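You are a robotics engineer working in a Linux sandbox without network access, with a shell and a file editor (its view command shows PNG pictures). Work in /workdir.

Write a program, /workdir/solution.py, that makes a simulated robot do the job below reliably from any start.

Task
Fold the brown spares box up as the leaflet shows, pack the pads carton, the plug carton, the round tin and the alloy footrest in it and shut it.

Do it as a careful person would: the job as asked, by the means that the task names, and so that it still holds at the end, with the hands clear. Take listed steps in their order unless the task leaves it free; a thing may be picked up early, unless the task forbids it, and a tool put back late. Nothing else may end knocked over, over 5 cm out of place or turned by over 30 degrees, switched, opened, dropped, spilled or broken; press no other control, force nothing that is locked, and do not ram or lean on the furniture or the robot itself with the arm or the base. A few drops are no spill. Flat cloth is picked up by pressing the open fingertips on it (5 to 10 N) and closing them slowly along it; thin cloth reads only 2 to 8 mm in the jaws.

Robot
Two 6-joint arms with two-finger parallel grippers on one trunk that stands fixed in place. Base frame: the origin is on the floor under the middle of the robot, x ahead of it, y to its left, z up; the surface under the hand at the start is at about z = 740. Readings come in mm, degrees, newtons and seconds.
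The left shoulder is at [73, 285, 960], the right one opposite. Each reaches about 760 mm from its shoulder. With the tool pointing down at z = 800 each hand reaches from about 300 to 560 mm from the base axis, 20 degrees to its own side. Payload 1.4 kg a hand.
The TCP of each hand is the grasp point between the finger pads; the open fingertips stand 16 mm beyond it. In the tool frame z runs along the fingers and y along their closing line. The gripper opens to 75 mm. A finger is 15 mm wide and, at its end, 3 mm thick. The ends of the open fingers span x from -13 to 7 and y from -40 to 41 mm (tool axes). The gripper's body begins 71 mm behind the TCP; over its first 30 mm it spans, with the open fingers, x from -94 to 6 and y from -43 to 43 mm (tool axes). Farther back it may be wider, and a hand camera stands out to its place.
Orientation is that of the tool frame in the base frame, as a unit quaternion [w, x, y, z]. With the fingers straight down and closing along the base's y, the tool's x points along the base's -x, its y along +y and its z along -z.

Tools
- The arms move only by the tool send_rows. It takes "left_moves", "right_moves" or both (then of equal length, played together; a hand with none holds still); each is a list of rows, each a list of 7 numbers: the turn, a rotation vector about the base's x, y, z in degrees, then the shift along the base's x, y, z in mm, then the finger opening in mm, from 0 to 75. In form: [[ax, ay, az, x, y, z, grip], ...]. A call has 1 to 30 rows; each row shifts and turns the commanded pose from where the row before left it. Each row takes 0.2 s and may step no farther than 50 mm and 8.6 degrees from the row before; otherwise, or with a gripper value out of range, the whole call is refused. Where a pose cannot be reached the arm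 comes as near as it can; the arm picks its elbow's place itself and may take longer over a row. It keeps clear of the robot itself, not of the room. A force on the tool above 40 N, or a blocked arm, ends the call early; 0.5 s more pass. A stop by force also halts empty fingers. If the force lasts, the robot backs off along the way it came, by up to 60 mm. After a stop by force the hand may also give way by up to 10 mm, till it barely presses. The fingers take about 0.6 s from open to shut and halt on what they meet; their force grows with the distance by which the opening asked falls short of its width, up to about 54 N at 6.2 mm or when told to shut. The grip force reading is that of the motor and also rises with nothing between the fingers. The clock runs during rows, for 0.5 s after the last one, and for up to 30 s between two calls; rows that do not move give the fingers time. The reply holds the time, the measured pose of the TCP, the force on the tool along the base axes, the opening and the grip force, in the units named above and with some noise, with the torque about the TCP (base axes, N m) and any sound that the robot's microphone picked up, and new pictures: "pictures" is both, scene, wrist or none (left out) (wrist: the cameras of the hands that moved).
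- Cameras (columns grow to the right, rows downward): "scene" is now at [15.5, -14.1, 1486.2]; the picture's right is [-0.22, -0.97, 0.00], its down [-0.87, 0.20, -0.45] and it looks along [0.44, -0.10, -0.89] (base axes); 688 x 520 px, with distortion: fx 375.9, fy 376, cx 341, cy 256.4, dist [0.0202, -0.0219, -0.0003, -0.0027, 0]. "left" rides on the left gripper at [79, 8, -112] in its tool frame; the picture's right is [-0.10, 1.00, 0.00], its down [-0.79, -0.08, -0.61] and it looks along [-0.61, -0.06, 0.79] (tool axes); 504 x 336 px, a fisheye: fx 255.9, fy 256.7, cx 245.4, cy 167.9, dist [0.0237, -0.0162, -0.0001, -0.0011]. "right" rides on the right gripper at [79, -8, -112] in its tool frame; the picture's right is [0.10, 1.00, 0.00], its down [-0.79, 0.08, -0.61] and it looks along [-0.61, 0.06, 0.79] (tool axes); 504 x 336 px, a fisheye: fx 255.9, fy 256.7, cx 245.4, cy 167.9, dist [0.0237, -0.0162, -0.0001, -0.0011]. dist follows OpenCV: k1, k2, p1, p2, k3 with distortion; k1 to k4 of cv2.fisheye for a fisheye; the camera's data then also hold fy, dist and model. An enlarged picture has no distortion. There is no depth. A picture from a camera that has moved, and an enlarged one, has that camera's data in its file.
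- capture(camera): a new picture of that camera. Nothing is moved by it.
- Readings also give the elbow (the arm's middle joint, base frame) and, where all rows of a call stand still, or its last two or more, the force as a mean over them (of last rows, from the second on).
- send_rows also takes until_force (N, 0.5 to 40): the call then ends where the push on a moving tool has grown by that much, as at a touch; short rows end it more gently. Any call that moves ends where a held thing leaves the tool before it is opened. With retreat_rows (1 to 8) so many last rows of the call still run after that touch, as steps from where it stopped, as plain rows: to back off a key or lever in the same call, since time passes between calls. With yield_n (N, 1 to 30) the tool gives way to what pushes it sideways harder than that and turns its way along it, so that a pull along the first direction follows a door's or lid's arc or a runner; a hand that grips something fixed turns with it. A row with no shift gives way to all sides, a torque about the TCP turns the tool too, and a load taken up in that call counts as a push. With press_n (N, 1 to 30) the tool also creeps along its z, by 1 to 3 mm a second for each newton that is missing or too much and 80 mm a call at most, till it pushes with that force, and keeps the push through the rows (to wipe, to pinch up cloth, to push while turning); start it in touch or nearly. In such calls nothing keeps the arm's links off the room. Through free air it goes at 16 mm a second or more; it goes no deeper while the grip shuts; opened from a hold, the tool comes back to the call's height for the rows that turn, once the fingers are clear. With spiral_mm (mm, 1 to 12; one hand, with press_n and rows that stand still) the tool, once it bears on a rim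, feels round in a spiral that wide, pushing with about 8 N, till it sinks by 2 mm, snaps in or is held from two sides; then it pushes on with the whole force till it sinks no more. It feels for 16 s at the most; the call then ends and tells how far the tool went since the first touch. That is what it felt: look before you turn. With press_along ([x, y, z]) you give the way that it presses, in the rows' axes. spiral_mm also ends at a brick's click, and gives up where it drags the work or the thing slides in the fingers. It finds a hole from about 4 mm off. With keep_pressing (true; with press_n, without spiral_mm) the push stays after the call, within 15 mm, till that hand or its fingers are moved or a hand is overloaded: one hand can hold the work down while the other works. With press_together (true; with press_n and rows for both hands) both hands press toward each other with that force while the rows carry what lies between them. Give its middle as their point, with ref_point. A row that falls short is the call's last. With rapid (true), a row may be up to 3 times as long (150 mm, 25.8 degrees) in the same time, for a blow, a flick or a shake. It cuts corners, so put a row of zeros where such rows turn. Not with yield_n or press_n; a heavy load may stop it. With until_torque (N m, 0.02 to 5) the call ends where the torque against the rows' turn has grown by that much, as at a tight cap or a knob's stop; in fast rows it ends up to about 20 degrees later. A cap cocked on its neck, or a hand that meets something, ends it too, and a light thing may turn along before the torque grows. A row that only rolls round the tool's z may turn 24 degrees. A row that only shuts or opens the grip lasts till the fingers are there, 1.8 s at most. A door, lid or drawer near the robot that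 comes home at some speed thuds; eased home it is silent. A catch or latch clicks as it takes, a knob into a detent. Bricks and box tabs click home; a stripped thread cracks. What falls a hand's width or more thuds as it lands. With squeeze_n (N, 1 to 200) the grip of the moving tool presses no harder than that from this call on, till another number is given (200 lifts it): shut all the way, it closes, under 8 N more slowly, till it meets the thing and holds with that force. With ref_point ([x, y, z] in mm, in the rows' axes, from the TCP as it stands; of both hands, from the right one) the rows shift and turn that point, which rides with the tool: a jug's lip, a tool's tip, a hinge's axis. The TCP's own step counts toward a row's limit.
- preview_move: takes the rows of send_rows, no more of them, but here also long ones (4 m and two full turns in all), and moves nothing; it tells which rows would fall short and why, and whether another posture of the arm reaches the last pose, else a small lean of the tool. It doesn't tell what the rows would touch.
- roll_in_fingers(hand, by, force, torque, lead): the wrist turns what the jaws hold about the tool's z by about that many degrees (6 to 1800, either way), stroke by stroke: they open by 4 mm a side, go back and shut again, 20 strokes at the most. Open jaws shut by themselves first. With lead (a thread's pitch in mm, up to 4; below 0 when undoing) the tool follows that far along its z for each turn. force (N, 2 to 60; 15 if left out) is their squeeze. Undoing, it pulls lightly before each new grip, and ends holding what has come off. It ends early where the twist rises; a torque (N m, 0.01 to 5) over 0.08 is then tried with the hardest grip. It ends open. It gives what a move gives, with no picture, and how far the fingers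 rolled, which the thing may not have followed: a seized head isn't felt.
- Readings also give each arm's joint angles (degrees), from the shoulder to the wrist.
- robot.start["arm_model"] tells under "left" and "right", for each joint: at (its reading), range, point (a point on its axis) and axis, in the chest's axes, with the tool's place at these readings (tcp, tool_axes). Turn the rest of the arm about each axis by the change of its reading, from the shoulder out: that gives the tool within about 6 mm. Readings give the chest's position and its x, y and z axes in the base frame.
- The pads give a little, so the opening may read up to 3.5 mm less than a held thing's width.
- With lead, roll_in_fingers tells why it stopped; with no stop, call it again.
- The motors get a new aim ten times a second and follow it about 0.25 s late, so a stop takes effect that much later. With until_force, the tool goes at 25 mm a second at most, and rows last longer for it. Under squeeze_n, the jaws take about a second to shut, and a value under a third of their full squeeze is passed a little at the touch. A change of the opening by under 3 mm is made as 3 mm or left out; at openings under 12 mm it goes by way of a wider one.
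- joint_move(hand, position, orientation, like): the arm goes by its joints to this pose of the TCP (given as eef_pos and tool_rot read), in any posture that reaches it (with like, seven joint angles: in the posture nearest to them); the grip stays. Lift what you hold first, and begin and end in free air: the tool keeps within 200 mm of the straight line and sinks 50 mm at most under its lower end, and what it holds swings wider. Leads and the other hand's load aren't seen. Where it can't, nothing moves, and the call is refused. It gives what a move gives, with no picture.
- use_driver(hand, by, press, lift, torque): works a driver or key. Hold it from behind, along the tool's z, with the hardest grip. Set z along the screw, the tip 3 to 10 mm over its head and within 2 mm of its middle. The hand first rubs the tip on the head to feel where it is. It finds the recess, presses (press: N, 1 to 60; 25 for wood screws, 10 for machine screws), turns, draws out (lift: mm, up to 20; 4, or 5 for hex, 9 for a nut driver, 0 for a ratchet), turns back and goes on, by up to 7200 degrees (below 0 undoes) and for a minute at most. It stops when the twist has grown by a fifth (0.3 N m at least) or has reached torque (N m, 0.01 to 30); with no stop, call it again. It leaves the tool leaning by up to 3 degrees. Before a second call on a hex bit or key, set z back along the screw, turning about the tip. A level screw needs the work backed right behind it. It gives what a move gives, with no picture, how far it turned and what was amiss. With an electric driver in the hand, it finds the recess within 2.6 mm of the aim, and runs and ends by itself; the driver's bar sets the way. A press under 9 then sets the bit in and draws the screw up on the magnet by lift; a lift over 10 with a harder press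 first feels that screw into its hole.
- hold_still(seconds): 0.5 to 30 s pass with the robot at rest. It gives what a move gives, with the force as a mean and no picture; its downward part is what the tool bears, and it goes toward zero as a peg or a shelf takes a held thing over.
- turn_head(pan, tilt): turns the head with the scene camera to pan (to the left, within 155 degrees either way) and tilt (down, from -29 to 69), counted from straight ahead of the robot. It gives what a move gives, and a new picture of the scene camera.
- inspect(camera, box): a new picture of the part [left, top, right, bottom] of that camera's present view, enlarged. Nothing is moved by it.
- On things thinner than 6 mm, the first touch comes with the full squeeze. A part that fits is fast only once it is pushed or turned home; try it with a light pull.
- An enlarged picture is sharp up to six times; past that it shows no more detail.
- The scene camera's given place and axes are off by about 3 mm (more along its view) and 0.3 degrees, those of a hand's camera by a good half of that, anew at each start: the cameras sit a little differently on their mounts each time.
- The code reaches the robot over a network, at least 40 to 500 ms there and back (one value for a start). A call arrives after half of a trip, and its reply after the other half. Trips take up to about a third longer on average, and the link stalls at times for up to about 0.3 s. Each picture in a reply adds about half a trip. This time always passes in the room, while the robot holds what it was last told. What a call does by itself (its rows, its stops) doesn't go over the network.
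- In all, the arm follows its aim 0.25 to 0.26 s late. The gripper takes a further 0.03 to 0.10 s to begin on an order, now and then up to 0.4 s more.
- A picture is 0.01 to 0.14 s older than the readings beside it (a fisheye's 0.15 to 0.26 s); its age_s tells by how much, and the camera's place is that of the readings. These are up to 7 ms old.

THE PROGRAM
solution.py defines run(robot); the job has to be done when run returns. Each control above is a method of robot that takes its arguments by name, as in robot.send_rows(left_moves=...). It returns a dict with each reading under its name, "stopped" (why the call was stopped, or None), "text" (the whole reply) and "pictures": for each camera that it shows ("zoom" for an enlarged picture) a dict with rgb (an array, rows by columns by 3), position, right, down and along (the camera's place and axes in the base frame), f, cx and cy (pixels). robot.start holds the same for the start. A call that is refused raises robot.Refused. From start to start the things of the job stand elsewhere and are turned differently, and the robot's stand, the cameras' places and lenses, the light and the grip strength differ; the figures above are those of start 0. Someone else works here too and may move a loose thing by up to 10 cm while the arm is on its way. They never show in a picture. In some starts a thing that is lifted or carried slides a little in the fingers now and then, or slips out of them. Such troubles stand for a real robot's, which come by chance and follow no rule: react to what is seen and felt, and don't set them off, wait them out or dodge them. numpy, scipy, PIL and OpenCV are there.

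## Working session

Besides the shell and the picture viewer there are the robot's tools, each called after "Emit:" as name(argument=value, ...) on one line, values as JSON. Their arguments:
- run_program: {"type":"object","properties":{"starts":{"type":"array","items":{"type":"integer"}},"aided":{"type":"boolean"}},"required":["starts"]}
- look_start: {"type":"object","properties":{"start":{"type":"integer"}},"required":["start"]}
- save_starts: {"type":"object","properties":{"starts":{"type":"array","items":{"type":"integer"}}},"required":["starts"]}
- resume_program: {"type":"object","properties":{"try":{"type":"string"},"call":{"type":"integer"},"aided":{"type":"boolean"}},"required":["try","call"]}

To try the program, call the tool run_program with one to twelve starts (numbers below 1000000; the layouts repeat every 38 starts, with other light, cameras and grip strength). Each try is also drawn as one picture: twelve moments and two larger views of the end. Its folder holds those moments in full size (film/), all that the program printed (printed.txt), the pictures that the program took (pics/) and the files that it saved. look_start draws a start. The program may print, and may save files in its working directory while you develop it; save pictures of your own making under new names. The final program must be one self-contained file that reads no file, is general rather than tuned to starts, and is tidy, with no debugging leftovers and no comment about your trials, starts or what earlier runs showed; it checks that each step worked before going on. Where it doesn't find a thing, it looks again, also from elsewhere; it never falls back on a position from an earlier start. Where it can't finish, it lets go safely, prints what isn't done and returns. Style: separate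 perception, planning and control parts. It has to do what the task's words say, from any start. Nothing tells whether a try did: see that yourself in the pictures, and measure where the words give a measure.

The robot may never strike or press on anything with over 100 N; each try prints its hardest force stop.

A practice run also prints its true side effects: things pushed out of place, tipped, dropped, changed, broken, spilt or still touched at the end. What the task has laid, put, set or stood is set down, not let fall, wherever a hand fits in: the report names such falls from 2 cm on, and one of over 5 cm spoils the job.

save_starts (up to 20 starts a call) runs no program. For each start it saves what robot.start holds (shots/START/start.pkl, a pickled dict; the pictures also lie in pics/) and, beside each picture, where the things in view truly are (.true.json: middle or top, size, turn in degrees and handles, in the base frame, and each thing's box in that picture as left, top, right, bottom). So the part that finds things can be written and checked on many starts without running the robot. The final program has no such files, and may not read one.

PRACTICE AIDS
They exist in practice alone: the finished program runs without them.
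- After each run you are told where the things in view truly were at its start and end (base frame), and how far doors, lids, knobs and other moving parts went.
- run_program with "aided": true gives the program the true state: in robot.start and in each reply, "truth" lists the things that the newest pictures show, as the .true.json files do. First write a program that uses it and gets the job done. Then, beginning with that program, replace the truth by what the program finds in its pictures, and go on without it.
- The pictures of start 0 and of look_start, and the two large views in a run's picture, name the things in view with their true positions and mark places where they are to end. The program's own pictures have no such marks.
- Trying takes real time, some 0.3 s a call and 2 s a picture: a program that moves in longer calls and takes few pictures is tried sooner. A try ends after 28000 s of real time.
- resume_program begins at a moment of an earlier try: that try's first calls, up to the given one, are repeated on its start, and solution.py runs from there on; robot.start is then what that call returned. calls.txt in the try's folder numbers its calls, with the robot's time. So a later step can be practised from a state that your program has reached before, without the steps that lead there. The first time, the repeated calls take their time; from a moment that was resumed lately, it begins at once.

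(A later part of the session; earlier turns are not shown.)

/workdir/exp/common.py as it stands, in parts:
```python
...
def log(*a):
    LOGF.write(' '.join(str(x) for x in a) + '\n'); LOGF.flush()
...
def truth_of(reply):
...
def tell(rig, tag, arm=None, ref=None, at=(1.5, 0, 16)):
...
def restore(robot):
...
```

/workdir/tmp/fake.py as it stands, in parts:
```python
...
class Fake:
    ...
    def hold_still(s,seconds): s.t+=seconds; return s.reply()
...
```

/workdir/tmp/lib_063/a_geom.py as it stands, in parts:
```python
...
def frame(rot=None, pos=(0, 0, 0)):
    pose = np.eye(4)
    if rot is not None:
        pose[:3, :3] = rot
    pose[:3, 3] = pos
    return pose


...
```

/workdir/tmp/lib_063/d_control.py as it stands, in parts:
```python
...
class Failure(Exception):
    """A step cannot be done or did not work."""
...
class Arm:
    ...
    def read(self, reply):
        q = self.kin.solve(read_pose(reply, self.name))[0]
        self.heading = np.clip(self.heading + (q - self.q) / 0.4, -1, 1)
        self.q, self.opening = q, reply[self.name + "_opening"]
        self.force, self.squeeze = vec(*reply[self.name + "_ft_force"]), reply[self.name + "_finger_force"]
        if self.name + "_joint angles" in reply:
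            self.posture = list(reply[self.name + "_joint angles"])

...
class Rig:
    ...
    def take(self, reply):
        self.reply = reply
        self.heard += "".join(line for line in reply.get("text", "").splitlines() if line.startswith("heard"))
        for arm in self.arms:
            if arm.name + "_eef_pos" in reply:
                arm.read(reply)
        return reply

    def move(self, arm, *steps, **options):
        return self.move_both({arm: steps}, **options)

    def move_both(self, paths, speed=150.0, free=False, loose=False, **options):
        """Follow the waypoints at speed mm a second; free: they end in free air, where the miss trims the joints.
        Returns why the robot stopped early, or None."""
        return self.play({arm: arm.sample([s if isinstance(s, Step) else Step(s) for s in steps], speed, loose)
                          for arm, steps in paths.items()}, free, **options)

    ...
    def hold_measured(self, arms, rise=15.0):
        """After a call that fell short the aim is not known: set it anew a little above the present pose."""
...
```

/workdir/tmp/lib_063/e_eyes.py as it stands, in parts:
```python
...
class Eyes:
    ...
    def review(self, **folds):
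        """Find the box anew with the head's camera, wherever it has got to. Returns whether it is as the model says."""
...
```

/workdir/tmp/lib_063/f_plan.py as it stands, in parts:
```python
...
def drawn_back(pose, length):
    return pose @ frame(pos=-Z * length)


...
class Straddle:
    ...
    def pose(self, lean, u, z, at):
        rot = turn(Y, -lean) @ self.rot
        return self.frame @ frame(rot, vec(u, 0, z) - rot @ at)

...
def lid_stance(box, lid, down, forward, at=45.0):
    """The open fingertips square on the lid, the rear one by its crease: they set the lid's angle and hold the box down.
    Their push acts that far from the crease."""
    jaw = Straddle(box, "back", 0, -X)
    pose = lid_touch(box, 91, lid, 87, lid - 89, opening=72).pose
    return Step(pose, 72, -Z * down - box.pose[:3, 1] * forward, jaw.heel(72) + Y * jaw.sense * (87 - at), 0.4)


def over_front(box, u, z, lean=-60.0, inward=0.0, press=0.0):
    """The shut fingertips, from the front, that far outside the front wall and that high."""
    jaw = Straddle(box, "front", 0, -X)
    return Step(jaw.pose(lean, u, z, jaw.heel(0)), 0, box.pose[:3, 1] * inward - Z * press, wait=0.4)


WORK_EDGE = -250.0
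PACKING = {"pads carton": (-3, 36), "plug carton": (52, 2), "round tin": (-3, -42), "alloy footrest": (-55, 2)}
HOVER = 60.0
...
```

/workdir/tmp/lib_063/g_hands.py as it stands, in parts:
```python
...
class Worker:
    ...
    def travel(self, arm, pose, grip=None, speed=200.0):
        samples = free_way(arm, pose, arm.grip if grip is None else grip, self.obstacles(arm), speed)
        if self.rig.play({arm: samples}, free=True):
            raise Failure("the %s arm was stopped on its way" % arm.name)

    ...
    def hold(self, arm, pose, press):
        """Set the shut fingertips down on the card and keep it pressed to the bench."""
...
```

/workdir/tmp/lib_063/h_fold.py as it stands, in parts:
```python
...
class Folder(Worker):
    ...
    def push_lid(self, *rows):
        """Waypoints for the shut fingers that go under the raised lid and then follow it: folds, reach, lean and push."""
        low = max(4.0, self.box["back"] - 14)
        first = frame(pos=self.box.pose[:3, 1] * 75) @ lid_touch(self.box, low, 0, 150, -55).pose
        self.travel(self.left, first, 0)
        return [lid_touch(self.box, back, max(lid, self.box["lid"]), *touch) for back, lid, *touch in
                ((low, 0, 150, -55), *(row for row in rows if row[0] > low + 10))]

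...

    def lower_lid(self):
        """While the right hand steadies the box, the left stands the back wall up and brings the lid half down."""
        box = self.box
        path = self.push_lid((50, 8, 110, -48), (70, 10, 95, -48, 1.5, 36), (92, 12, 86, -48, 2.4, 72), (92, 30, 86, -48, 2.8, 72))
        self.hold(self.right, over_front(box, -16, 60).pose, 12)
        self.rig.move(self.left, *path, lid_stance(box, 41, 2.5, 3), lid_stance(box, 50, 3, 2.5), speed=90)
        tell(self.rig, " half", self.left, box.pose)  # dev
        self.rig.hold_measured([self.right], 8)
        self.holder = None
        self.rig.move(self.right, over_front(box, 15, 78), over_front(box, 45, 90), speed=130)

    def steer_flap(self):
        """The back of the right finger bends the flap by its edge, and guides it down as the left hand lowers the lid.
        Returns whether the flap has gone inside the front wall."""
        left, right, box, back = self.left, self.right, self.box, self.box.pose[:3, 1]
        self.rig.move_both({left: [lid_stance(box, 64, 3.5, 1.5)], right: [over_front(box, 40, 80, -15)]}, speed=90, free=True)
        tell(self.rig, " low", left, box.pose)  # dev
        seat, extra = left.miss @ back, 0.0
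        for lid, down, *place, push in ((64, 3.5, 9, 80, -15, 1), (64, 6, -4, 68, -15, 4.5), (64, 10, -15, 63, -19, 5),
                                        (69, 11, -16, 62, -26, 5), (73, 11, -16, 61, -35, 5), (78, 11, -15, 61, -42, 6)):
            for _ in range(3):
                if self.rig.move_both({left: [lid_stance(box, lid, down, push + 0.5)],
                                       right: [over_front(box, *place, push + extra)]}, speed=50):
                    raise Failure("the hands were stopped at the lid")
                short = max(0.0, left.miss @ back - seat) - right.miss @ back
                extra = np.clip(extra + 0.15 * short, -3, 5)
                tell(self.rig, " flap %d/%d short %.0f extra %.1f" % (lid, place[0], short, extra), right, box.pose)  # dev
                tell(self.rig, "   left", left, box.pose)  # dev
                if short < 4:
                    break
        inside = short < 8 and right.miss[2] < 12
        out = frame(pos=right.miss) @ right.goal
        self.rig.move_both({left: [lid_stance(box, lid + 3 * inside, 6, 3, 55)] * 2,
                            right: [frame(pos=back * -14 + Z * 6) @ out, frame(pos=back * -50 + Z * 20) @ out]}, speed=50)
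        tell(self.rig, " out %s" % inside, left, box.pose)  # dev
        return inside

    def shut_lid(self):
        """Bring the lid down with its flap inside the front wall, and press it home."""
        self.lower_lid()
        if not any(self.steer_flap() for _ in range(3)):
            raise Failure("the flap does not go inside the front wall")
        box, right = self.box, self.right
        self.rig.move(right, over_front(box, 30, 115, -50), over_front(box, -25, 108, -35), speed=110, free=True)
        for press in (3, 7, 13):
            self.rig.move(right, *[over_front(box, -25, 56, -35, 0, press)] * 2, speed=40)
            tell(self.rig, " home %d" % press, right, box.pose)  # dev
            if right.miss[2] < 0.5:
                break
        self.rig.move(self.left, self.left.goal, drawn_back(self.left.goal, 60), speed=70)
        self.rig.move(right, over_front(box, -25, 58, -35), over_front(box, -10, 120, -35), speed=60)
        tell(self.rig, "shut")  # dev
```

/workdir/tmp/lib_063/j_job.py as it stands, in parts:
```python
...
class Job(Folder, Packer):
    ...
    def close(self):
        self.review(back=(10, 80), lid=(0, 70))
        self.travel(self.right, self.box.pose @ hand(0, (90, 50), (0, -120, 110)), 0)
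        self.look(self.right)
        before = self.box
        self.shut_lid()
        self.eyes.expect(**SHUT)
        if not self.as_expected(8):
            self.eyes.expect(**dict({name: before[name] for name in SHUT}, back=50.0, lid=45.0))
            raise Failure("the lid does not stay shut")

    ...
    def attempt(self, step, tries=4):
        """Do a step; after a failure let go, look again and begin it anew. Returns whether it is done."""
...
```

```bash
cd /workdir; cat lib/b_model.py; cat exp/common.py exp/lid.py
```

```text
# ======================================================================
# The blank. Box frame: origin under the floor's middle, y towards the lid
# ======================================================================

CARD = 2.8


class Panel:
    """A rigid panel of the flat blank; a positive fold lifts it off the bench."""

    def __init__(self, parent, outline, outward=(0, 0), offset=0.0):
        self.parent = parent
        self.outline = np.array(outline, float)
        self.outward = vec(*outward, 0)
        self.hinge = self.outward * offset + Z * CARD / 2
        self.axis = np.cross(self.outward, Z)
        self.depth = (self.outline @ self.outward[:2]).max() - offset


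def symmetric(half):
    return list(half) + [(-x, y) for x, y in reversed(half)]


def make_panels():
    """The panels of the flat blank; each outline's last edge is its own crease."""
    panels = {
        "floor": Panel(None, symmetric([(91.5, -86.6), (91.5, 86.6)])),
        "front": Panel("floor", symmetric([(91.5, -86.6), (91.5, -89.5), (93.2, -95), (93.2, -139.7)]),
                       (0, -1), 86.6),
        "top": Panel("front", symmetric([(89.2, -139.7), (89.0, -146.4)]), (0, -1), 139.7),
        "inner": Panel("top", symmetric([(89.0, -146.4), (86.6, -197.3), (68.8, -197.3), (66.8, -200.2),
                                         (35.2, -200.2), (33.2, -197.3)]), (0, -1), 146.4),
        "back": Panel("floor", symmetric([(91.5, 86.6), (91.5, 139.6)]), (0, 1), 86.6),
        "lid": Panel("back", symmetric([(87.4, 139.6), (87.4, 145.7), (87.4, 294.5), (87.4, 302.0)]),
                     (0, 1), 139.6),
        "flap": Panel("lid", symmetric([(82.3, 302.0), (70.8, 346.0)]), (0, 1), 302.0),
    }
    for name, s in (("near", -1), ("far", 1)):
        panels[name] = Panel("floor", [(s * 91.5, -83.3), (s * 144.4, -83.3), (s * 144.4, 83.3), (s * 91.5, 83.3)],
                             (s, 0), 91.5)
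        for end, e in (("front", -1), ("back", 1)):
            ear = [(94.6, 83.3), (94.6, 142.8), (132.5, 142.8), (142.3, 123.4), (142.3, 83.3)]
            panels[name + "_" + end] = Panel(name, [(s * x, e * y) for x, y in ear], (0, e), 83.3)
        wing = [(87.4, 145.7), (96, 147.5), (106, 154), (114.5, 163.5), (122.5, 176.5), (132, 195), (132, 276),
                (87.4, 294.5)]
        panels[name + "_wing"] = Panel("lid", [(s * x, y) for x, y in wing], (s, 0), 87.4)
    return panels


PANELS = make_panels()
SLOTS = [np.array([(s * 32.7, -77.5), (s * 69, -77.5), (s * 69, -82.2), (s * 32.7, -82.2)], float) for s in (-1, 1)]


class Box:
    """Where the blank lies (x, y, yaw) and how far each crease is folded."""

    def __init__(self, x, y, yaw, **folds):
        self.state = dict({name: 0.0 for name in PANELS}, x=x, y=y, yaw=yaw, z=0.0, roll=0.0, pitch=0.0)
        self.state.update(folds)

    def changed(self, **values):
        return Box(**dict(self.state, **values))

    def __getitem__(self, key):
        return self.state[key]

    @property
    def pose(self):
        s = self.state
        return frame(turn(Z, s["yaw"]) @ turn(vec(s["roll"], s["pitch"], 0)), (s["x"], s["y"], TABLE_Z + s["z"]))

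    def frames(self):
        """For each panel the motion from the flat blank's coordinates into the world."""
        frames = {}
        for name, panel in PANELS.items():
            if panel.parent is None:
                frames[name] = self.pose
            else:
                frames[name] = frames[panel.parent] @ about(panel.hinge, panel.axis, self.state[name])
        return frames

    def slabs(self, names=PANELS):
        """The panels as convex point sets in the world."""
        frames = self.frames()
        return [apply(frames[n], [(x, y, z) for x, y in PANELS[n].outline for z in (0, CARD)]) for n in names]

    def holds(self, point):
        """Whether the point lies over the floor, within the walls."""
        return bool(np.all(np.abs(apply(inverse(self.pose), point)[..., :2]) < (88, 82)))


def carried(name):
    """A panel and all those that hang on it."""
    return [name] + [n for child, panel in PANELS.items() if panel.parent == name for n in carried(child)]


# ======================================================================
# The things to pack, and the leaflet
# ======================================================================

def rectangle(x0, x1, y0, y1):
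    return np.array([(x0, y0), (x1, y0), (x1, y1), (x0, y1)], float)


def circle(radius, x=0.0):
    return np.array([(x + radius * cosd(a), radius * sind(a)) for a in range(0, 360, 15)])


def sides(loop):
    return list(zip(loop, np.roll(loop, -1, 0)))


class Kind:
    """What a thing looks like from above, x along its length: its edges and printed lines, the patch in which it has
    its own shade, and the height at which these lie."""

    def __init__(self, name, size, level, lines, shade=None, patch=None):
        self.name, self.size, self.level, self.round = name, vec(*size), level, size[0] == size[1]
        self.lines, self.shade, self.patch = np.array(lines, float), shade, patch


BAND = np.array([(-41, -8), (41, 5.5), (41, 12.5), (-41, -1)])
PADS = Kind("pads carton", (82, 48, 21), 21, sides(rectangle(-40.5, 40.5, -23.8, 23.8)) + sides(BAND)[::2], "red", BAND)
PLUG = Kind("plug carton", (85, 26, 20), 20,
            sides(rectangle(-42.5, 42.5, -13, 13)) + [((-25.3, -13), (-25.3, 13)), ((-20, 3), (36, 3))],
            "yellow", rectangle(-42.5, -25.3, -13, 13))
TIN = Kind("round tin", (48, 48, 20), 20, sides(circle(24)) + sides(circle(19.3)) + sides(circle(16.3)))
FOOTREST = Kind("alloy footrest", (96, 20, 20), 18,
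                sides(rectangle(-48, -29.5, -9.5, 9.5)) + sides(circle(3.8, -38.7))
                + [((x, -5), (x, 5)) for x in np.arange(-26, 47, 3.0)], "ribbed", rectangle(-28, 47, -10, 10))
KINDS = {kind.name: kind for kind in (PADS, PLUG, TIN, FOOTREST)}


class Thing:
    """One of the things to pack, as it lies on the bench or in the box."""

    def __init__(self, kind, x, y, yaw, floor=0.0):
        self.kind, self.place, self.yaw = kind, vec(x, y, TABLE_Z + floor), yaw

    @property
    def pose(self):
        return frame(turn(Z, self.yaw), self.place)

    def turned(self, yaw):
        return Thing(self.kind, *self.place[:2], yaw, self.place[2] - TABLE_Z)

    def hull(self, beside=0.0):
        """As a convex point set, with this much more room on the sides that the jaws take it by."""
        x, y, height = self.kind.size * (0.5, 0.5, 1) + (beside / 2, beside, 0)
        outline = circle(y)[::2] if self.kind.round else rectangle(-x, x, -y, y)
        return apply(self.pose, [(*point, z) for point in outline for z in (0, height)])

    def off(self, other):
        """By how many mm it lies off another place, counting its turn at its ends."""
        swing = 0 if self.kind.round else sind(self.yaw - other.yaw) * self.kind.size[0] / 2
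        return np.linalg.norm((self.place - other.place)[:2]) + abs(swing)


LEAFLET_WIDTH = 420.0
LEAFLET = np.array(corners((0, 185), (-210, 210), (0,)) + corners((92,), (-210, 210), (265,)), float)


# ---------------------------------------------------------------- development helpers
import json, time
np.set_printoptions(linewidth=220, suppress=True, precision=1)
LOGF = open('log.txt', 'w')
SHORT = {'left side':'near','right side':'far','left front ear':'near_front','right front ear':'far_front','left back ear':'near_back','right back ear':'far_back','front wall':'front','wall top':'top','inner wall':'inner','back wall':'back','lid':'lid','lid flap':'flap','left lid wing':'near_wing','right lid wing':'far_wing'}
def log(*a):
    LOGF.write(' '.join(str(x) for x in a) + '\n'); LOGF.flush()
ITEMS = {'pads carton': 'pads', 'plug carton': 'plug', 'round tin': 'tin', 'alloy footrest': 'rest'}
def truth_of(reply):
    t = reply.get('truth') or []
    if isinstance(t, dict): t = t.get('things', [])
    out = {}
    for x in t:
        n = x['name']
        if n == 'brown spares box': out['box'] = (*x['centre'], x['yaw'], x['tilt'])
        elif n in ITEMS: out[ITEMS[n]] = (*x['centre'], x['yaw'], x['tilt'])
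        elif n[17:] in SHORT: out[SHORT[n[17:]]] = x['now']
    return out
LAST = {}
TRUTH = {}
def tell(rig, tag, arm=None, ref=None, at=(1.5, 0, 16)):
    s = f"[{rig.reply.get('t')}] {tag}"
    if arm is not None and arm.name + '_moment' in rig.reply:
        dq = arm.kin.solve(arm.aim)[0] - arm.q; J = arm.kin.jacobian(arm.q)
        tau = -(np.degrees(J[:3].T @ arm.force) / 1000 + J[3:].T @ vec(*rig.reply[arm.name + '_moment']))
        with open('joints.txt', 'a') as f: f.write('%-22s dq %s tau %s lead %s trim %s\n' % (tag, dq.round(1), np.array2string(tau, precision=2), arm.lead.round(1), arm.trim.round(1)))
    if arm is not None:
        ref = inverse(ref) if ref is not None else np.eye(4)
        tip = apply(ref @ arm.pose, at)
        s += f" {arm.name[0]} g {arm.opening} gF {rig.reply.get(arm.name + '_finger_force'):.0f} tip {tip.round()} off {(tip - apply(ref @ arm.goal, at)).round()} rot {rotvec(arm.pose[:3, :3] @ arm.goal[:3, :3].T).round()} F {arm.force.round()} lag %.0f/%.0f" % distance(arm.aim, arm.kin.forward(arm.q))
    T = truth_of(rig.reply); TRUTH.update(T)
    new = {k: v for k, v in T.items() if np.abs(np.subtract(v, LAST.get(k, 0))).max() > (2.01 if k in ITEMS.values() else 1.5)}; LAST.update(new)
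    text = rig.reply.get('text') or ''
    if rig.reply.get('stopped') or tag.strip()[:4] in ('palm', 'home', 'shut'):
        with open('stops.txt', 'a') as f: f.write(tag + '\n' + text[:2500] + '\n')
    log(s.replace('. ', ' ').replace('.]', ']').replace('  ', ' '), '|', ' '.join(f'{k}={v:.0f}' if np.ndim(v) == 0 else (k if k != 'box' else '') + '(%d %d %d %d %d)' % v for k, v in new.items()), (rig.reply.get('stopped') or '').split(' (the read')[0].split('; the comm')[0].replace('stopped in ', 'STOP ').replace('the force on the tool passed its limit at', 'F').replace('the arm was ', ''))
def seen(eyes, arm, ok, names=()):
    b = eyes.box; T = TRUTH; t = T.get('box', (0,) * 5)
    log('   look', arm.name[0] if arm else 'HEAD', ok, '#%d' % getattr(eyes.robot, 'calls', 0), 'n', eyes.fit.count, 'sup %.2f' % eyes.fit.support, 'chi %.0f' % LAST.get('chi', (0,))[0], 'box %.0f %.0f %.1f (%d %d %d)' % (b['x'], b['y'], b['yaw'], t[0], t[1], t[3]), ' '.join('%s %.0f(%.0f)' % (k, b[k], T.get(k, 0)) for k in PANELS if k in names or abs(b[k] - T.get(k, b[k])) > 12))

import pickle, base64, io, zlib, os
class Counted:
    def __init__(self, robot, calls=0): self._r, self.calls, self.start, self.Refused = robot, calls, robot.start, robot.Refused
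    def __getattr__(self, name):
        f = getattr(self._r, name)
        def g(*a, **k):
            self.calls += 1
            r = f(*a, **k)
            for line in (r.get('text') or '').split('\n'):
                if any(w in line.lower() for w in ('sound', 'click', 'thud', 'heard', 'micro')): log('   SOUND', line[:120])
            return r
        return g
def _flat(o, seen):
    if isinstance(o, Counted): return ('@robot',)
    if type(o).__name__ in ('function', 'Fit'): return None
    if isinstance(o, np.ndarray): return None if o.size > 50000 else o
    if globals().get(type(o).__name__) is type(o):
        if id(o) in seen: return ('@ref', id(o))
        seen.add(id(o)); return ('@obj', id(o), type(o).__name__, _flat(o.__dict__, seen))
    if isinstance(o, dict): return {k: _flat(v, seen) for k, v in o.items()}
    if isinstance(o, (list, tuple)): return type(o)(_flat(v, seen) for v in o)
    return o
def _unflat(o, seen, robot):
    if isinstance(o, tuple) and o and isinstance(o[0], str) and o[0][:1] == '@':
        if o[0] == '@robot': return robot
        if o[0] == '@ref': return seen[o[1]]
        x = seen[o[1]] = object.__new__(globals()[o[2]]); x.__dict__.update(_unflat(o[3], seen, robot)); return x
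    if isinstance(o, dict): return {k: _unflat(v, seen, robot) for k, v in o.items()}
    if isinstance(o, (list, tuple)): return type(o)(_unflat(v, seen, robot) for v in o)
    return o
def checkpoint(name, job):
    robot = job.rig.robot
    open(f'ck_{name}_{robot.calls}.pkl', 'wb').write(pickle.dumps((robot.calls, _flat(job, set())))); log('CHECKPOINT', name, robot.calls)
def restore(robot):
    robot = Counted(robot)
    saved = [pickle.loads(zlib.decompress(base64.b64decode(c))) for c in CK]
    saved = [(calls, _unflat(job, {}, robot)) for calls, job in saved]
    robot.calls, job = min(saved, key=lambda s: abs(s[1].rig.reply['t'] - robot.start.get('t', s[1].rig.reply['t'])) + np.abs(np.subtract(s[1].rig.reply.get('left_eef_pos', 0), robot.start.get('left_eef_pos', 0))).sum())
    log('restored', robot.calls, job.rig.reply['t'], robot.start.get('t'))
    job.rig.take(robot.capture(camera='scene'))
    for a in job.rig.arms: a.__dict__.setdefault('stand_room', 8.0)
    if not hasattr(job.eyes, 'known'):
        job.eyes.known = set()
        if job.stage >= 12: job.eyes.expect(**LOCKED, near_wing=94.0, far_wing=94.0, near_back=92.0, far_back=92.0, flap=58.0)
    return job
CK = None
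def peek(job, cam, point, half=22):
    """zoom of a wrist camera round a world point"""
    v = View(dict(job.rig.robot.start['pictures'][cam.name])) if cam.name in job.rig.robot.start.get('pictures', {}) else None
    c = apply(inverse(cam.pose @ cam.mount), point); r = np.hypot(*c[:2]); t = np.arctan2(r, c[2])
    px = vec(250, 168) + 256 * t * c[:2] / r
    job.rig.robot.inspect(camera=cam.name, box=[int(np.clip(px[0] - 1.5 * half, 0, 503 - 3 * half)), int(np.clip(px[1] - half, 0, 335 - 2 * half)), int(np.clip(px[0] + 1.5 * half, 3 * half, 503)), int(np.clip(px[1] + half, 2 * half, 335))])

def sync(job, *names):
    T = {}
    for x in job.rig.take(job.rig.robot.capture(camera='scene')).get('truth') or []:
        if x['name'][17:] in SHORT: T[SHORT[x['name'][17:]]] = x['now']
    job.eyes.box = job.box.changed(**{n: T[n] for n in names if n in T}); log('sync', {n: round(T[n]) for n in names if n in T})

def dev_run(robot, last=99):
    import traceback
    job = restore(robot) if CK and robot.start.get("t", 0) > 1 else Job(Counted(robot))
    steps = job.steps()
    while getattr(job, 'stage', 0) < min(last, len(steps)):
        name, step = steps[getattr(job, 'stage', 0)]; log('STEP', name, job.rig.reply.get('t'))
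        if not job.attempt(step): log('GAVE UP', name); break
        job.stage = getattr(job, 'stage', 0) + 1; checkpoint(str(job.stage), job)
    job.attempt(job.let_go); tell(job.rig, 'end')
    return job
def run(robot):
    job = restore(robot)
    try: job.close()
    except Failure as f: log('TROUBLE', f)
    job.attempt(job.let_go); job.rig.take(job.rig.robot.hold_still(seconds=10)); tell(job.rig, 'end')
```

```bash
cd /workdir; cat lib/a_geom.py | sed -n 1,259p
```

```text
from functools import partial
from itertools import takewhile

import cv2
import numpy as np
from scipy.linalg import block_diag
from scipy.optimize import nnls
from scipy.spatial import ConvexHull
from scipy.spatial.transform import Rotation

# ======================================================================
# Geometry: frames, arm kinematics, cameras (mm and degrees throughout)
# ======================================================================

TABLE_Z = 740.0
X, Y, Z = np.eye(3)


def vec(*values):
    return np.array(values, float)


def unit(v):
    return np.asarray(v, float) / np.linalg.norm(v)


def wrap(angle):
    return (angle + 180.0) % 360.0 - 180.0


def sind(angle):
    return np.sin(np.radians(angle))


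def cosd(angle):
    return np.cos(np.radians(angle))


def turn(axis, angle=1.0):
    """Rotation matrix of the rotation vector axis * angle."""
    return cv2.Rodrigues(np.radians(np.asarray(axis, float) * angle))[0]


def rotvec(matrix):
    return Rotation.from_matrix(matrix).as_rotvec(degrees=True)


def frame(rot=None, pos=(0, 0, 0)):
    pose = np.eye(4)
    if rot is not None:
        pose[:3, :3] = rot
    pose[:3, 3] = pos
    return pose


def inverse(pose):
    return frame(pose[:3, :3].T, -pose[:3, :3].T @ pose[:3, 3])


def apply(pose, points):
    return np.asarray(points, float) @ pose[:3, :3].T + pose[:3, 3]


def about(point, axis, angle):
    """The rigid motion that turns about a line."""
    rot = turn(axis, angle)
    return frame(rot, np.asarray(point, float) - rot @ np.asarray(point, float))


def blend(a, b, share):
    rot = turn(rotvec(b[:3, :3] @ a[:3, :3].T), share) @ a[:3, :3]
    return frame(rot, a[:3, 3] + share * (b[:3, 3] - a[:3, 3]))


def distance(a, b):
    """Shift and turn between two poses."""
    return np.linalg.norm(b[:3, 3] - a[:3, 3]), np.linalg.norm(rotvec(b[:3, :3] @ a[:3, :3].T))


class Kinematics:
    """Closed-form model of one arm, built from the robot's own description."""

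    JOINTS = (0, 1, 3, 4, 5, 6)
    HOME = vec(0, 0, 90, 0, 90, 0)

    def __init__(self, model, chest):
        points = [vec(*model["point"][j]) + chest for j in self.JOINTS]
        axes = [unit(model["axis"][j]) for j in self.JOINTS]
        tool = frame(np.array(model["tool_axes"], float).T, vec(*model["tcp"]) + chest)
        for n, j in enumerate(self.JOINTS):
            motion = about(points[n], axes[n], self.HOME[n] - model["at"][j])
            for k in range(n + 1, 6):
                points[k], axes[k] = apply(motion, points[k]), motion[:3, :3] @ axes[k]
            tool = motion @ tool
        self.points, self.axes = np.array(points), np.round(axes)
        self.tool = frame(np.round(tool[:3, :3]), tool[:3, 3])
        self.limits = np.array([model["range"][j] for j in self.JOINTS], float)
        self.base = self.points[0]
        self.wrist = vec(self.points[4][0], self.base[1], self.points[5][2])
        self.wrist_in_tool = apply(inverse(self.tool), self.wrist)

    def links(self, q):
        motions, motion = [], np.eye(4)
        for point, axis, angle in zip(self.points, self.axes, q - self.HOME):
            motion = motion @ about(point, axis, angle)
            motions.append(motion)
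        return motions

    def forward(self, q):
        return self.links(q)[-1] @ self.tool

    def jacobian(self, q):
        """Tool shift (mm) and turn (degrees) per degree of each joint."""
        motions = self.links(q)
        tcp = (motions[-1] @ self.tool)[:3, 3]
        columns = []
        for motion, point, axis in zip(motions, self.points, self.axes):
            axis = motion[:3, :3] @ axis
            columns.append(np.r_[np.radians(np.cross(axis, tcp - apply(motion, point))), axis])
        return np.array(columns).T

    def solve(self, pose):
        """Elbow-up joint angles for a tool pose, and the margin to the nearest limit (below 0: out of reach)."""
        wrist = apply(pose, self.wrist_in_tool) - self.base
        yaw = np.degrees(np.arctan2(wrist[1], wrist[0]))
        rot = turn(Z, -yaw) @ pose[:3, :3]
        side = np.degrees(np.arcsin(np.clip(rot[1, 2], -1, 1)))
        pitch = wrap(np.degrees(np.arctan2(-rot[2, 2], rot[0, 2])) - 45) + 45
        roll = (turn(Y, pitch) @ turn(Z, side)).T @ rot @ self.tool[:3, :3].T
        roll = np.degrees(np.arctan2(roll[2, 1], roll[1, 1]))
        shoulder = self.points[1] - self.base
        upper, fore = self.points[2] - self.points[1], self.points[3] - self.points[2]
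        link = self.wrist[0] - self.points[3][0]
        out = np.hypot(wrist[0], wrist[1]) - link * cosd(pitch) - shoulder[0]
        up = wrist[2] + link * sind(pitch) - shoulder[2]
        a, b, c = upper[2], np.hypot(fore[0], fore[2]), np.hypot(out, up)
        reach = min(c, a + b - 1e-3)
        bend = np.degrees(np.arccos(np.clip((reach ** 2 - a * a - b * b) / (2 * a * b), -1, 1)))
        q2 = np.degrees(np.arctan2(out, up) - np.arctan2(b * sind(bend), a + b * cosd(bend)))
        q3 = bend + np.degrees(np.arctan2(fore[2], fore[0]))
        q = vec(yaw * self.axes[0][2], q2, q3, wrap(pitch - q2 - q3 + 90),
                90 + side * self.axes[4][2], roll * self.axes[5][0])
        margin = min((q - self.limits[:, 0]).min(), (self.limits[:, 1] - q).min(), (a + b - c) / 2)
        return q, margin


class View:
    """A picture with its camera; pose is the camera's frame (right, down, along) in the world."""

    def __init__(self, data):
        self.rgb = np.asarray(data["rgb"])
        axes = np.array([data["right"], data["down"], data["along"]], float).T
        self.given = frame(Rotation.from_matrix(axes).as_matrix(), data["position"])
        self.pose = self.given
        self.focal = vec(data["f"], data.get("fy", data["f"]))
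        self.centre = vec(data["cx"], data["cy"])
        self.model = data.get("model")
        self.dist = np.asarray(data.get("dist", np.zeros(5)), float)
        self.size = vec(self.rgb.shape[1], self.rgb.shape[0])

    def project(self, points, pose=None):
        local = apply(inverse(self.pose if pose is None else pose), points)
        x, y, z = local[..., 0], local[..., 1], local[..., 2]
        k = self.dist
        if self.model == "fisheye":
            radius = np.maximum(np.hypot(x, y), 1e-9)
            t = np.arctan2(radius, z)
            t2 = np.minimum(t, 1.4) ** 2
            scale = t * (1 + t2 * (k[0] + t2 * (k[1] + t2 * (k[2] + t2 * k[3])))) / radius
            a, b = x * scale, y * scale
        else:
            z = np.maximum(z, 1.0)
            a, b = x / z, y / z
            r2 = np.minimum(a * a + b * b, 2.5)
            gain = 1 + r2 * (k[0] + r2 * (k[1] + r2 * k[4]))
            a, b = (a * gain + 2 * k[2] * a * b + k[3] * (r2 + 2 * a * a),
                    b * gain + k[2] * (r2 + 2 * b * b) + 2 * k[3] * a * b)
        return np.stack([a, b], -1) * self.focal + self.centre

    def rays(self, pixels):
        """Unit directions in the world of the given pixels."""
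        flat = ((np.asarray(pixels, float) - self.centre) / self.focal).reshape(-1, 1, 2)
        if self.model == "fisheye":
            flat = cv2.fisheye.undistortPoints(flat, np.eye(3), self.dist[:4])
        else:
            flat = cv2.undistortPoints(flat, np.eye(3), self.dist)
        rays = np.c_[flat.reshape(-1, 2), np.ones(len(flat))] @ self.pose[:3, :3].T
        return rays / np.linalg.norm(rays, axis=1, keepdims=True)

    def inside(self, pixels, border=0):
        ok = np.all((pixels >= border) & (pixels <= self.size - 1 - border), axis=-1)
        if self.model == "fisheye":
            ok &= np.linalg.norm((pixels - self.centre) / self.focal, axis=-1) < 1.03
        return ok

    def sample(self, image, pixels):
        pixels = np.asarray(pixels, np.float32)
        shape = pixels.shape[:-1]
        grid = pixels.reshape(-1, shape[-1], 2)
        values = cv2.remap(image, grid[..., 0].copy(), grid[..., 1].copy(), cv2.INTER_LINEAR,
                           borderMode=cv2.BORDER_REPLICATE)
        return values.reshape(shape + image.shape[2:])


def corners(xs, ys, zs):
    return [(x, y, z) for x in xs for y in ys for z in zs]


def hand_parts(opening):
    """The hand as convex point sets in the tool frame: two fingers, body, wrist, camera."""
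    fingers = []
    for s in (-1, 1):
        inner = s * opening / 2
        fingers.append(corners((-3, 6), (inner, inner + 3 * s), (16,))
                       + corners((-60, 8), (inner, inner + 22 * s), (-55,))
                       + corners((-92, 8), (inner, inner + 22 * s), (-71,)))
    return [np.array(part, float) for part in fingers + [
        corners((-94, 8), (-52, 52), (-66, -101)),
        corners((-78, -10), (-34, 34), (-101, -200)),
        corners((68, 100), (-22, 22), (-106, -138)) + corners((-12,), (-8, 8), (-112, -130))]]


def gap(a, b):
    """Distance between two convex point sets; 0 if they overlap."""
    points = (a[:, None] - b[None]).reshape(-1, 3)
    weights = nnls(np.vstack([points.T, np.full(len(points), 1e4)]), vec(0, 0, 0, 1e4), maxiter=2000)[0]
    return np.linalg.norm(weights @ points)


def clearance(these, those, enough=60.0):
    """Least distance between two lists of convex point sets, up to enough."""
    for a in these:
        for b in those:
            if np.maximum(a.min(0) - b.max(0), b.min(0) - a.max(0)).max() < enough:
                enough = min(enough, gap(a, b))
    return enough


def hidden_by(hulls, points, eye, margin):
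    """Which points lie behind any of the convex point sets, as seen from the eye."""
    hidden = np.zeros(len(points), bool)
    for hull in hulls:
        planes = ConvexHull(hull).equations
        start = planes[:, :3] @ eye + planes[:, 3] - margin
        rate = (points - eye) @ planes[:, :3].T
        share = -start / np.where(np.abs(rate) < 1e-9, 1e-9, rate)
        enter = np.where(rate < 0, share, 0).max(1)
        leave = np.where(rate >= 0, share, 1).min(1)
        hidden |= enter < np.minimum(leave, 1)
    return hidden


def arm_parts(kin, q):
    """Upper arm, forearm and wrist motors as convex point sets in the world."""
    motions, p = kin.links(q), kin.points
    parts = ((1, p[1], corners((-38, 38), (-42, 42), (-30, 300))),
             (2, p[2], corners((-35,), (-42, 42), (-35, 95)) + corners((280,), (-38, 38), (25, 95))),
             (3, p[3], corners((-35, 105), (-38, 38), (-35, 90))))
    return [apply(motions[link], origin + np.array(points, float)) for link, origin, points in parts]
```

```bash
cd /workdir; cat lib/e_eyes.py lib/i_pack.py
```

```text
# ======================================================================
# Looking: the cameras, tied to one world frame
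# ======================================================================

DOWN = np.diag([-1.0, 1.0, -1.0])


class Eyes:
    """Takes pictures. The world frame is the scene camera's, levelled on the flat blank."""

    def __init__(self, rig):
        self.rig, self.robot = rig, rig.robot
        self.level, self.box, self.doubt = np.eye(4), None, np.zeros((3, 3))
        self.overview, self.known, self.fit = View(rig.robot.start["pictures"]["scene"]), set(), None

    def scene(self, reply=None):
        reply = reply or self.robot.capture(camera="scene")
        TRUTH.update(truth_of(reply))  # dev
        self.overview = View(reply["pictures"]["scene"])
        self.overview.pose = self.level @ self.overview.given
        return self.overview

    def zoom(self, points, margin=8):
        """An enlarged scene picture that holds the points."""
        self.overview.pose = self.level @ self.overview.given
        pixels = self.overview.project(points)
        low = np.maximum(pixels.min(0) - margin, 0)
        high = np.minimum(pixels.max(0) + margin, self.overview.size - 1)
        view = View(self.robot.inspect(camera="scene", box=[int(v) for v in (*low, *high)])["pictures"]["zoom"])
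        view.pose = self.level @ view.given
        return view

    def wrist(self, arm):
        reply = self.robot.capture(camera=arm.name)
        TRUTH.update(truth_of(reply))  # dev
        view = View(reply["pictures"][arm.name])
        view.pose = arm.pose @ arm.mount
        return view

    def robot_hulls(self, viewer=None):
        """Convex point sets that cover both arms, without the camera that is looking."""
        hulls = []
        for arm in self.rig.arms:
            parts = hand_parts(arm.opening)
            hulls += [apply(arm.pose, part) for part in (parts[:3] if arm is viewer else parts)]
            if arm is not viewer:
                hulls += arm_parts(arm.kin, arm.q)
        return hulls

    def blocker(self, viewer=None, margin=4.0):
        hulls = self.robot_hulls(viewer)
        fixed = None if viewer is None else (viewer.pose @ viewer.mount)[:3, 3]

        def blocked(points, eye):
            if fixed is not None:
                points, eye = points + fixed - eye, fixed
            return hidden_by(hulls, points, eye, margin) | (points[:, 0] < PLATE_SHADOW)
        return blocked

    def level_on(self, box):
        """Take the flat blank as the measure of the bench's height and tilt. Returns whether it is seen clearly."""
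        view = self.zoom(box_points(box))
        fit = Fit(view, box, dict(x=10, y=10, yaw=3, z=5, roll=0.3, pitch=0.3), blocked=self.blocker()).run(18)
        if fit.support < 0.7:
            return False
        eye, centre = view.pose[:3, 3], fit.box.pose[:3, 3]
        x, y, _ = centre + (centre - eye) * (TABLE_Z - centre[2]) / (centre[2] - eye[2])
        flat = Box(x, y, fit.box["yaw"])
        self.level = flat.pose @ inverse(fit.box.pose) @ self.level
        self.box, self.overview.pose = flat, self.level @ self.overview.given
        return True

    def touched(self, shift=14.0, angle=3.0):
        """The box may have slid by about this much."""
        self.doubt = np.diag(np.maximum(np.diag(self.doubt), vec(shift, shift, angle) ** 2))

    def expect(self, **folds):
        """Note folds that the work fixes more closely than a picture tells them."""
        self.box = self.box.changed(**folds)
        self.known |= set(folds)

    def adopt(self, box, folds):
        """Take over a fitted box; known folds stay as they are unless they were asked for."""
        self.known -= set(folds)
        self.box = box.changed(**{name: self.box[name] for name in self.known})

    def doubtful(self, folds):
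        """These ranges of folds, and a wide one for every other worked crease that is not known."""
        box = self.box
        return {n: folds.get(n, (max(0, box[n] - 24), box[n] + 20)) for n in PANELS
                if n in folds or (box[n] > 5 and n not in self.known)}

    def scan_folds(self, view, folds, blocked):
        """Scan the creases whose angles are in doubt. Returns the Box, and the spreads of its worked creases."""
        box = self.box
        for name, (low, high) in folds.items():
            box = box.changed(**{name: Fit(view, box, blocked=blocked).scan(name, np.arange(low, high + 1, 2.0))})
        return box, {name: 2.0 for name in PANELS if abs(box[name]) > 1 or name in folds}

    def fit_wrist(self, arm, view, folds):
        box, blocked, pivot = self.box, self.blocker(arm), arm.pose[:3, 3]
        shift, angle = arm.error.spreads(arm.q)
        reach = min(30.0, 8 + 1.2 * shift + 6 * angle)
        slide, swing = self.doubt[0, 0] ** 0.5, self.doubt[2, 2] ** 0.5
        spreads = (2 * np.hypot(shift, slide), 2 * np.hypot(angle, swing))
        skip = [n for name in folds for n in carried(name)]
        view.pose = arm.pose @ arm.mount
        if slide > 3:
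            view.pose = inverse(Fit(view, box, blocked=blocked, skip=skip).locate(3 * slide, 3 * swing)) @ view.pose
        if folds:
            view.pose, reach = Fit(view, box, {}, spreads, blocked, pivot, skip).run(reach).camera, 4.0
        return Fit(view, *self.scan_folds(view, folds, blocked), spreads, blocked, pivot).run(reach)

    def look(self, arm, **folds):
        """From one wrist picture, update the box and the arm's pose error. folds: for the creases that have just been
        worked, the least and greatest likely angle. Returns whether the picture served."""
        view, box = self.wrist(arm), self.box
        for ranges in (folds, self.doubtful(folds)):
            self.fit = fit = self.fit_wrist(arm, view, ranges)
            if fit.support >= 0.7 and fit.count >= 40:
                break
            log("   weak look %.2f n %d" % (fit.support, fit.count))  # dev
        else:
            return False
        learnt = arm.error.learn(arm.q, arm.heading, fit.camera @ inverse(arm.mount), fit.cov[-6:, -6:],
                                 box.pose[:3, 3], self.doubt)
        if learnt is None:
            return False
        (dx, dy, swing), self.doubt = learnt
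        self.adopt(fit.box.changed(x=box["x"] + dx, y=box["y"] + dy, yaw=box["yaw"] + swing), folds)
        arm.goal = arm.error.true_pose(arm.goal_q, np.zeros(6))
        return True

    def review(self, **folds):
        """Find the box anew with the head's camera, wherever it has got to. Returns whether it is as the model says."""
        overview = self.scene()
        for swing, step in ((60, 3.0), (4, 1.0)):
            self.box, _ = find_box(overview, self.box, self.box["yaw"] + np.arange(-swing, swing + 0.1, step))
        view, blocked, free = self.zoom(box_points(self.box), 20), self.blocker(), dict(x=8, y=8, yaw=3)
        self.box = Fit(view, self.box, free, blocked=blocked, skip=[n for name in folds for n in carried(name)]).run(16).box
        box, bent = self.scan_folds(view, folds, blocked)
        self.fit = Fit(view, box, dict(free, **bent), blocked=blocked).run(8)
        self.adopt(self.fit.box, folds)
        self.doubt = np.diag([2.5 ** 2, 2.5 ** 2, 0.8 ** 2])
        return self.fit.support > 0.6

    def find(self, view, kind, x_range, y_range, others):
        """The thing of that kind within the area and clear of the other things, or None."""
        def allowed(xs, ys):
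            return np.all([xs > -np.inf] + [np.hypot(xs - o.place[0], ys - o.place[1]) > 25 for o in others], axis=0)
        thing, score = find_thing(view, kind, x_range, y_range, allowed)
        log("   find", kind.name, "%.2f" % score, thing.place[:2].round(), round(thing.yaw))  # dev
        return Thing(kind, *thing.place[:2], thing.yaw, CARD * self.box.holds(thing.place)) if score > 0.37 else None

    def spot(self, arm, thing, others, reach=125):
        """Look for a thing with the wrist camera, round the place where it should be."""
        x, y, _ = thing.place
        seen = self.find(self.wrist(arm), thing.kind, (x - reach, x + reach), (y - reach, y + reach), others)
        return seen and seen.turned(thing.yaw + (0 if thing.kind.round else wrap(2 * (seen.yaw - thing.yaw)) / 2))


def box_points(box, names=PANELS):
    frames = box.frames()
    return np.concatenate([apply(frames[n], np.c_[PANELS[n].outline, np.zeros(len(PANELS[n].outline))]) for n in names])


# ======================================================================
# The job: finding, moving and packing the things
# ======================================================================

SEARCH_AREA = (175, 760), (-500, 150)
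SEARCH_POSES = [hand(yaw, (yaw, 15), (x, y, TABLE_Z + 130))
                for x, y, yaw in ((330, -200, 90), (330, -380, 90), (330, -150, -90), (400, -300, 0), (400, -100, 0))]


class Packer(Worker):
    """Handles the four things, all with the right hand."""

    def seek(self, *names):
        """Find the things from the head or, failing that, with the wrist camera from several places."""
        self.park()
        missing = list(names)
        for pose in [None] + SEARCH_POSES:
            if pose is None:
                view = self.eyes.zoom(np.array(corners(*SEARCH_AREA, (TABLE_Z,)), float), 12)
            elif self.right.margin(pose) > 2:
                self.travel(self.right, pose, 75)
                view = self.eyes.wrist(self.right)
            for name in list(missing):
                thing = self.eyes.find(view, KINDS[name], *SEARCH_AREA, [t for n, t in self.things.items() if n not in missing])
                if thing:
                    self.things[name] = thing
                    missing.remove(name)
            if not missing:
                return
        raise Failure("the %s is not to be seen" % missing[0])

    def still_there(self, thing):
        """Look from the hand whether the thing lies where it should; note where it does lie."""
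        name = thing.kind.name
        found = self.eyes.spot(self.right, thing, self.others(name))
        if found:
            self.things[name] = found
        else:
            self.seek(name)
        return bool(found) and found.off(thing) < 18

    def rake(self, name):
        """Draw a thing that lies too far off nearer with the shut fingers."""
        arm = self.right
        pose, _ = rake_pose(arm, self.things[name], self.obstacles(arm, name))
        self.travel(arm, drawn_back(pose, HOVER), 75)
        if self.still_there(self.things[name]):
            pose, way = rake_pose(arm, self.things[name], self.obstacles(arm, name))
            end, push = frame(pos=way * 110) @ pose, 1.5 * way - 3 * Z
            self.rig.move(arm, Step(raised(pose, 28), 0, wait=0.8), pose, Step(pose, push=push), Step(end, push=push),
                          raised(end, 50), speed=60)
            tell(self.rig, " raked " + name, arm)  # dev
            self.seek(name)

    def carry(self, thing, grasp, opening, target):
        """Take the thing from under the hand, carry it and set it down. Returns whether it stayed in the jaws."""
        arm, pose, end, width = self.right, thing.pose @ grasp, raised(target.pose @ grasp, -1), thing.kind.size[1]
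        way = carry_way(arm, grasp, thing, target, self.obstacles(arm, thing.kind.name))
        if way is None or arm.margin(pose) < 0:
            return False
        stop = self.rig.move(arm, Step(drawn_back(pose, 35), opening), pose, Step(pose, wait=0.4), speed=70)
        tell(self.rig, " down", arm, thing.pose)  # dev
        stop = stop or self.rig.move(arm, Step(pose, 0, wait=0.6), Step(pose, wait=0.8), squeeze_n=18)
        tell(self.rig, " got", arm, thing.pose)  # dev
        if not stop and width - 6 < arm.opening < width + 8:
            stop = self.rig.move(arm, *way, speed=140) or self.rig.move(arm, end, Step(end, wait=0.4), speed=60)
            tell(self.rig, " set", arm, target.pose)  # dev
        held = not stop and width - 6 < arm.opening < width + 8
        self.release(arm, held or arm.opening < 10)
        return held

    def release(self, arm, down=True):
        """Open the jaws a little and draw them back; a thing that is not yet down is lowered till it rests."""
        if not down:
            self.rig.move(arm, raised(arm.goal, TABLE_Z + 5 - arm.point(TIP)[2]), speed=50, until_force=8.0)
        pose = arm.goal
        self.rig.move(arm, Step(pose, min(75.0, arm.opening + 11)), Step(pose, wait=0.6), Step(drawn_back(pose, 24), wait=1.2),
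                      drawn_back(pose, HOVER), speed=90, squeeze_n=200)
        tell(self.rig, " off")  # dev
        self.rig.move(arm, Step(arm.goal, 75, wait=0.6))

    def transfer(self, name, targets, steepest=np.inf):
        """One try at moving a thing to one of the targets. Returns how far off it then lies; None if there is no way."""
        arm = self.right
        plan = plan_transfer(arm, self.things[name], targets, self.obstacles(arm, name), steepest)
        if plan is None:
            return None
        thing, grasp, opening, target = plan
        log("transfer", name, thing.place[:2].round(), round(thing.yaw), "grasp", rotvec(grasp[:3, :3] @ DOWN).round(), round(grasp[0, 3]), opening, "to", target.place[:2].round(), round(target.yaw))  # dev
        self.travel(arm, drawn_back(thing.pose @ grasp, HOVER), 75)
        if not self.still_there(thing):
            return np.inf
        if self.carry(self.things[name], grasp, opening, target):
            self.still_there(target)
        else:
            self.seek(name)
        return self.things[name].off(target)

    def park_thing(self, name):
        """Set a thing down out of the way. Returns whether there was a way to take it."""
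        places = parking_places(self.right, self.things[name], self.bench, self.others(name))
        return self.transfer(name, places) is not None

    def clear_bench(self):
        """Move the things that lie where the blank is to be folded; those nearest to the hand go first."""
        for _ in range(14):
            names = sorted((n for n, thing in self.things.items() if not out_of_the_way(self.right, thing, self.bench, 515, 0)),
                           key=lambda n: np.linalg.norm(self.things[n].place - self.right.kin.base))
            if not names:
                return
            if not any(self.park_thing(name) for name in names):
                self.rake(names[-1])
        raise Failure("the bench cannot be cleared")

    def packed(self, name):
        return self.box.holds(self.things[name].hull())

    def pack(self, name):
        """Put a thing in its place in the box; one that ends a little off is set right once."""
        arm, corrected = self.right, False
        for _ in range(7):
            if not self.packed(name):
                self.travel(arm, self.box.pose @ hand(90, (90, 10), (0, 10, 90)), 75)
                self.look(arm)
            off = self.transfer(name, packing_places(self.box, KINDS[name]), 30)
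            log("pack", name, "off", off and round(off, 1), apply(inverse(self.box.pose), self.things[name].place).round())  # dev
            if self.packed(name):
                if off is None or off < 7 or corrected:
                    return
                corrected = True
            elif off is None and not self.park_thing(name):
                self.rake(name)
        raise Failure("the %s is not in the box" % name)
```

```bash
cd /workdir; python3 - <<'E'
p='lib/h_fold.py'; s=open(p).read()
a=s.index('    def lower_lid(self):'); b=s.index('        box, right = self.box, self.right\n        self.rig.move(right, over_front(box, 30, 115')
new='''    def lower_lid(self):
        """While the right hand steadies the box, the left stands the back wall up and brings the lid half down."""
        box, path = self.box, []
        if box["back"] + box["lid"] < 110:
            path = self.push_lid((50, 8, 110, -48), (70, 10, 95, -48, 1.5, 36), (92, 12, 86, -48, 2.4, 72), (92, 30, 86, -48, 2.8, 72))
        else:
            self.travel(self.left, drawn_back(lid_stance(box, 41, 0, 0).pose, 55), 72)
        self.hold(self.right, over_front(box, -16, 60).pose, 12)
        self.rig.move(self.left, *path, lid_stance(box, 41, 2.5, 3), lid_stance(box, 50, 3, 2.5), speed=90)
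        tell(self.rig, " half", self.left, box.pose)  # dev
        self.rig.hold_measured([self.right], 8)
        self.holder = None
        self.rig.move(self.right, over_front(box, 15, 78), over_front(box, 45, 90), speed=130)

    def steer_flap(self, deeper):
        """The back of the right finger bends the flap well in by its edge; its tip then rides down on the flap's face as the
        left hand lowers the lid. Returns whether the lid came down, with the flap inside the front wall."""
        left, right, box, back = self.left, self.right, self.box, self.box.pose[:3, 1]
        self.rig.move_both({left: [lid_stance(box, 64, 3.5, 1.5)], right: [over_front(box, 40, 80, -15)]}, speed=90, free=True)
        tell(self.rig, " low", left, box.pose)  # dev
        seat, extra = left.miss, 0.0
        for lid, down, u, z, lean, push in FLAP_WAY:
            for _ in range(3):
                if self.rig.move_both({left: [lid_stance(box, lid, down, push + 0.5)],
                                       right: [over_front(box, u - deeper, z, lean, push + extra)]}, speed=50):
                    raise Failure("the hands were stopped at the lid")
                short = max(0.0, (left.miss - seat) @ back) - right.miss @ back
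                extra = np.clip(extra + 0.15 * short, -3, 5)
                tell(self.rig, " flap %d/%d short %.0f extra %.1f" % (lid, u, short, extra), right, box.pose)  # dev
                tell(self.rig, "   left", left, box.pose)  # dev
                if short < 4 or lid > 75:
                    break
            if (left.miss - seat)[2] > BLOCKED_LID:
                self.rig.move_both({left: [lid_stance(box, 64, 8, 4)], right: [over_front(box, -16, 72, -25, 4)]}, speed=50)
                tell(self.rig, " back up", left, box.pose)  # dev
                return False
        out = frame(pos=right.miss) @ right.goal
        self.rig.move_both({left: [lid_stance(box, 83, 8, 2.5, 55)] * 2,
                            right: [frame(pos=back * -14 + Z * 6) @ out, frame(pos=back * -50 + Z * 20) @ out]}, speed=50)
        tell(self.rig, " out", left, box.pose)  # dev
        if np.linalg.norm(left.miss - seat) > 11:
            raise Failure("the flap has come down outside the front wall")
        return True

    def shut_lid(self):
        """Bring the lid down with its flap inside the front wall, and press it home."""
        self.lower_lid()
        if not any(self.steer_flap(deeper) for deeper in (0, 5, -3)):
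            raise Failure("the flap does not go inside the front wall")
'''
s=s[:a]+new+s[b:]
s=s.replace('BLOCKED_LID','4.5')
open(p,'w').write(s)
p='lib/f_plan.py'; s=open(p).read()
s=s.replace('''WORK_EDGE = -250.0
''','''# The lid's angle and the press on it; the other hand's place, height, lean and push at the flap.
FLAP_WAY = ((64, 3.5, 9, 80, -15, 1), (64, 6, -4, 74, -15, 4.5), (64, 10, -16, 72, -17, 5), (64, 12, -26, 72, -20, 5),
            (69, 13, -25, 72, -28, 5.5), (73, 13, -22, 68, -39, 6), (78, 13, -19, 63, -48, 6.5), (82, 13, -15, 62, -52, 6))
WORK_EDGE = -250.0
''')
open(p,'w').write(s)
p='lib/j_job.py'; s=open(p).read()
s=s.replace('self.review(back=(10, 80), lid=(0, 70))','self.review(back=(10, 86), lid=(0, 70))')
open(p,'w').write(s)
E
cat > exp/lid.py <<'E'
TRIALS = ((4, 5), (-4, -6), (4, -6), (-4, 5))
def trials(job):
    left, right, box = job.left, job.right, job.box; back = box.pose[:3, 1]
    for du, dz in TRIALS:
        log('TRIAL', du, dz)
        job.rig.move_both({left: [lid_stance(box, 64, 3.5, 1.5)], right: [over_front(box, 40, 80, -15)]}, speed=90, free=True)
        tell(job.rig, " low", left, box.pose)
        seat, extra = left.miss, 0.0
        for lid, down, u, z, lean, push in FLAP_WAY[:-1]:
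            for _ in range(3):
                job.rig.move_both({left: [lid_stance(box, lid, down, push + 0.5)], right: [over_front(box, u + du, z + dz, lean, push + extra)]}, speed=50)
                short = max(0.0, (left.miss - seat) @ back) - right.miss @ back
                extra = np.clip(extra + 0.15 * short, -3, 5)
                T = truth_of(job.rig.reply)
                tell(job.rig, " flap %d/%d short %.0f extra %.1f left %s lid %.0f flap %.0f back %.0f" % (lid, u, short, extra, (left.miss - seat).round(), T.get('lid', -99), T.get('flap', -99), T.get('back', -99)), right, box.pose)
                if short < 4 or lid > 75: break
        for lid, down, u, z, lean, push in FLAP_WAY[5:2:-1]:
            job.rig.move_both({left: [lid_stance(box, lid, down - 5, push)], right: [over_front(box, u + du, z + dz + 3, lean, push + extra)]}, speed=50)
        tell(job.rig, " up again", right, box.pose)
def run(robot):
    job = restore(robot)
    lower = job.lower_lid
    def both():
        job.lower_lid = lower
        lower(); trials(job)
    if TRIALS: job.lower_lid = both
    job.attempt(job.close, 2)
    job.attempt(job.let_go); job.rig.take(job.rig.robot.hold_still(seconds=10)); tell(job.rig, 'end')
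E
ls runs/056_start23/ck_16* runs/063_start43/ck_16*; tmp/build.sh exp/lid.py runs/056_start23/ck_16_615.pkl runs/063_start43/ck_16_556.pkl; ls -d runs/06*
```

```text
runs/056_start23/ck_16_615.pkl
runs/063_start43/ck_16_556.pkl
runs/060_start23
runs/061_start23
runs/062_start23
runs/063_start38
runs/063_start41
runs/063_start43
runs/063_start47
runs/063_start49
runs/063_start50
runs/063_start55
runs/063_start59
runs/063_start62
runs/063_start66
runs/063_start68
runs/063_start74
```

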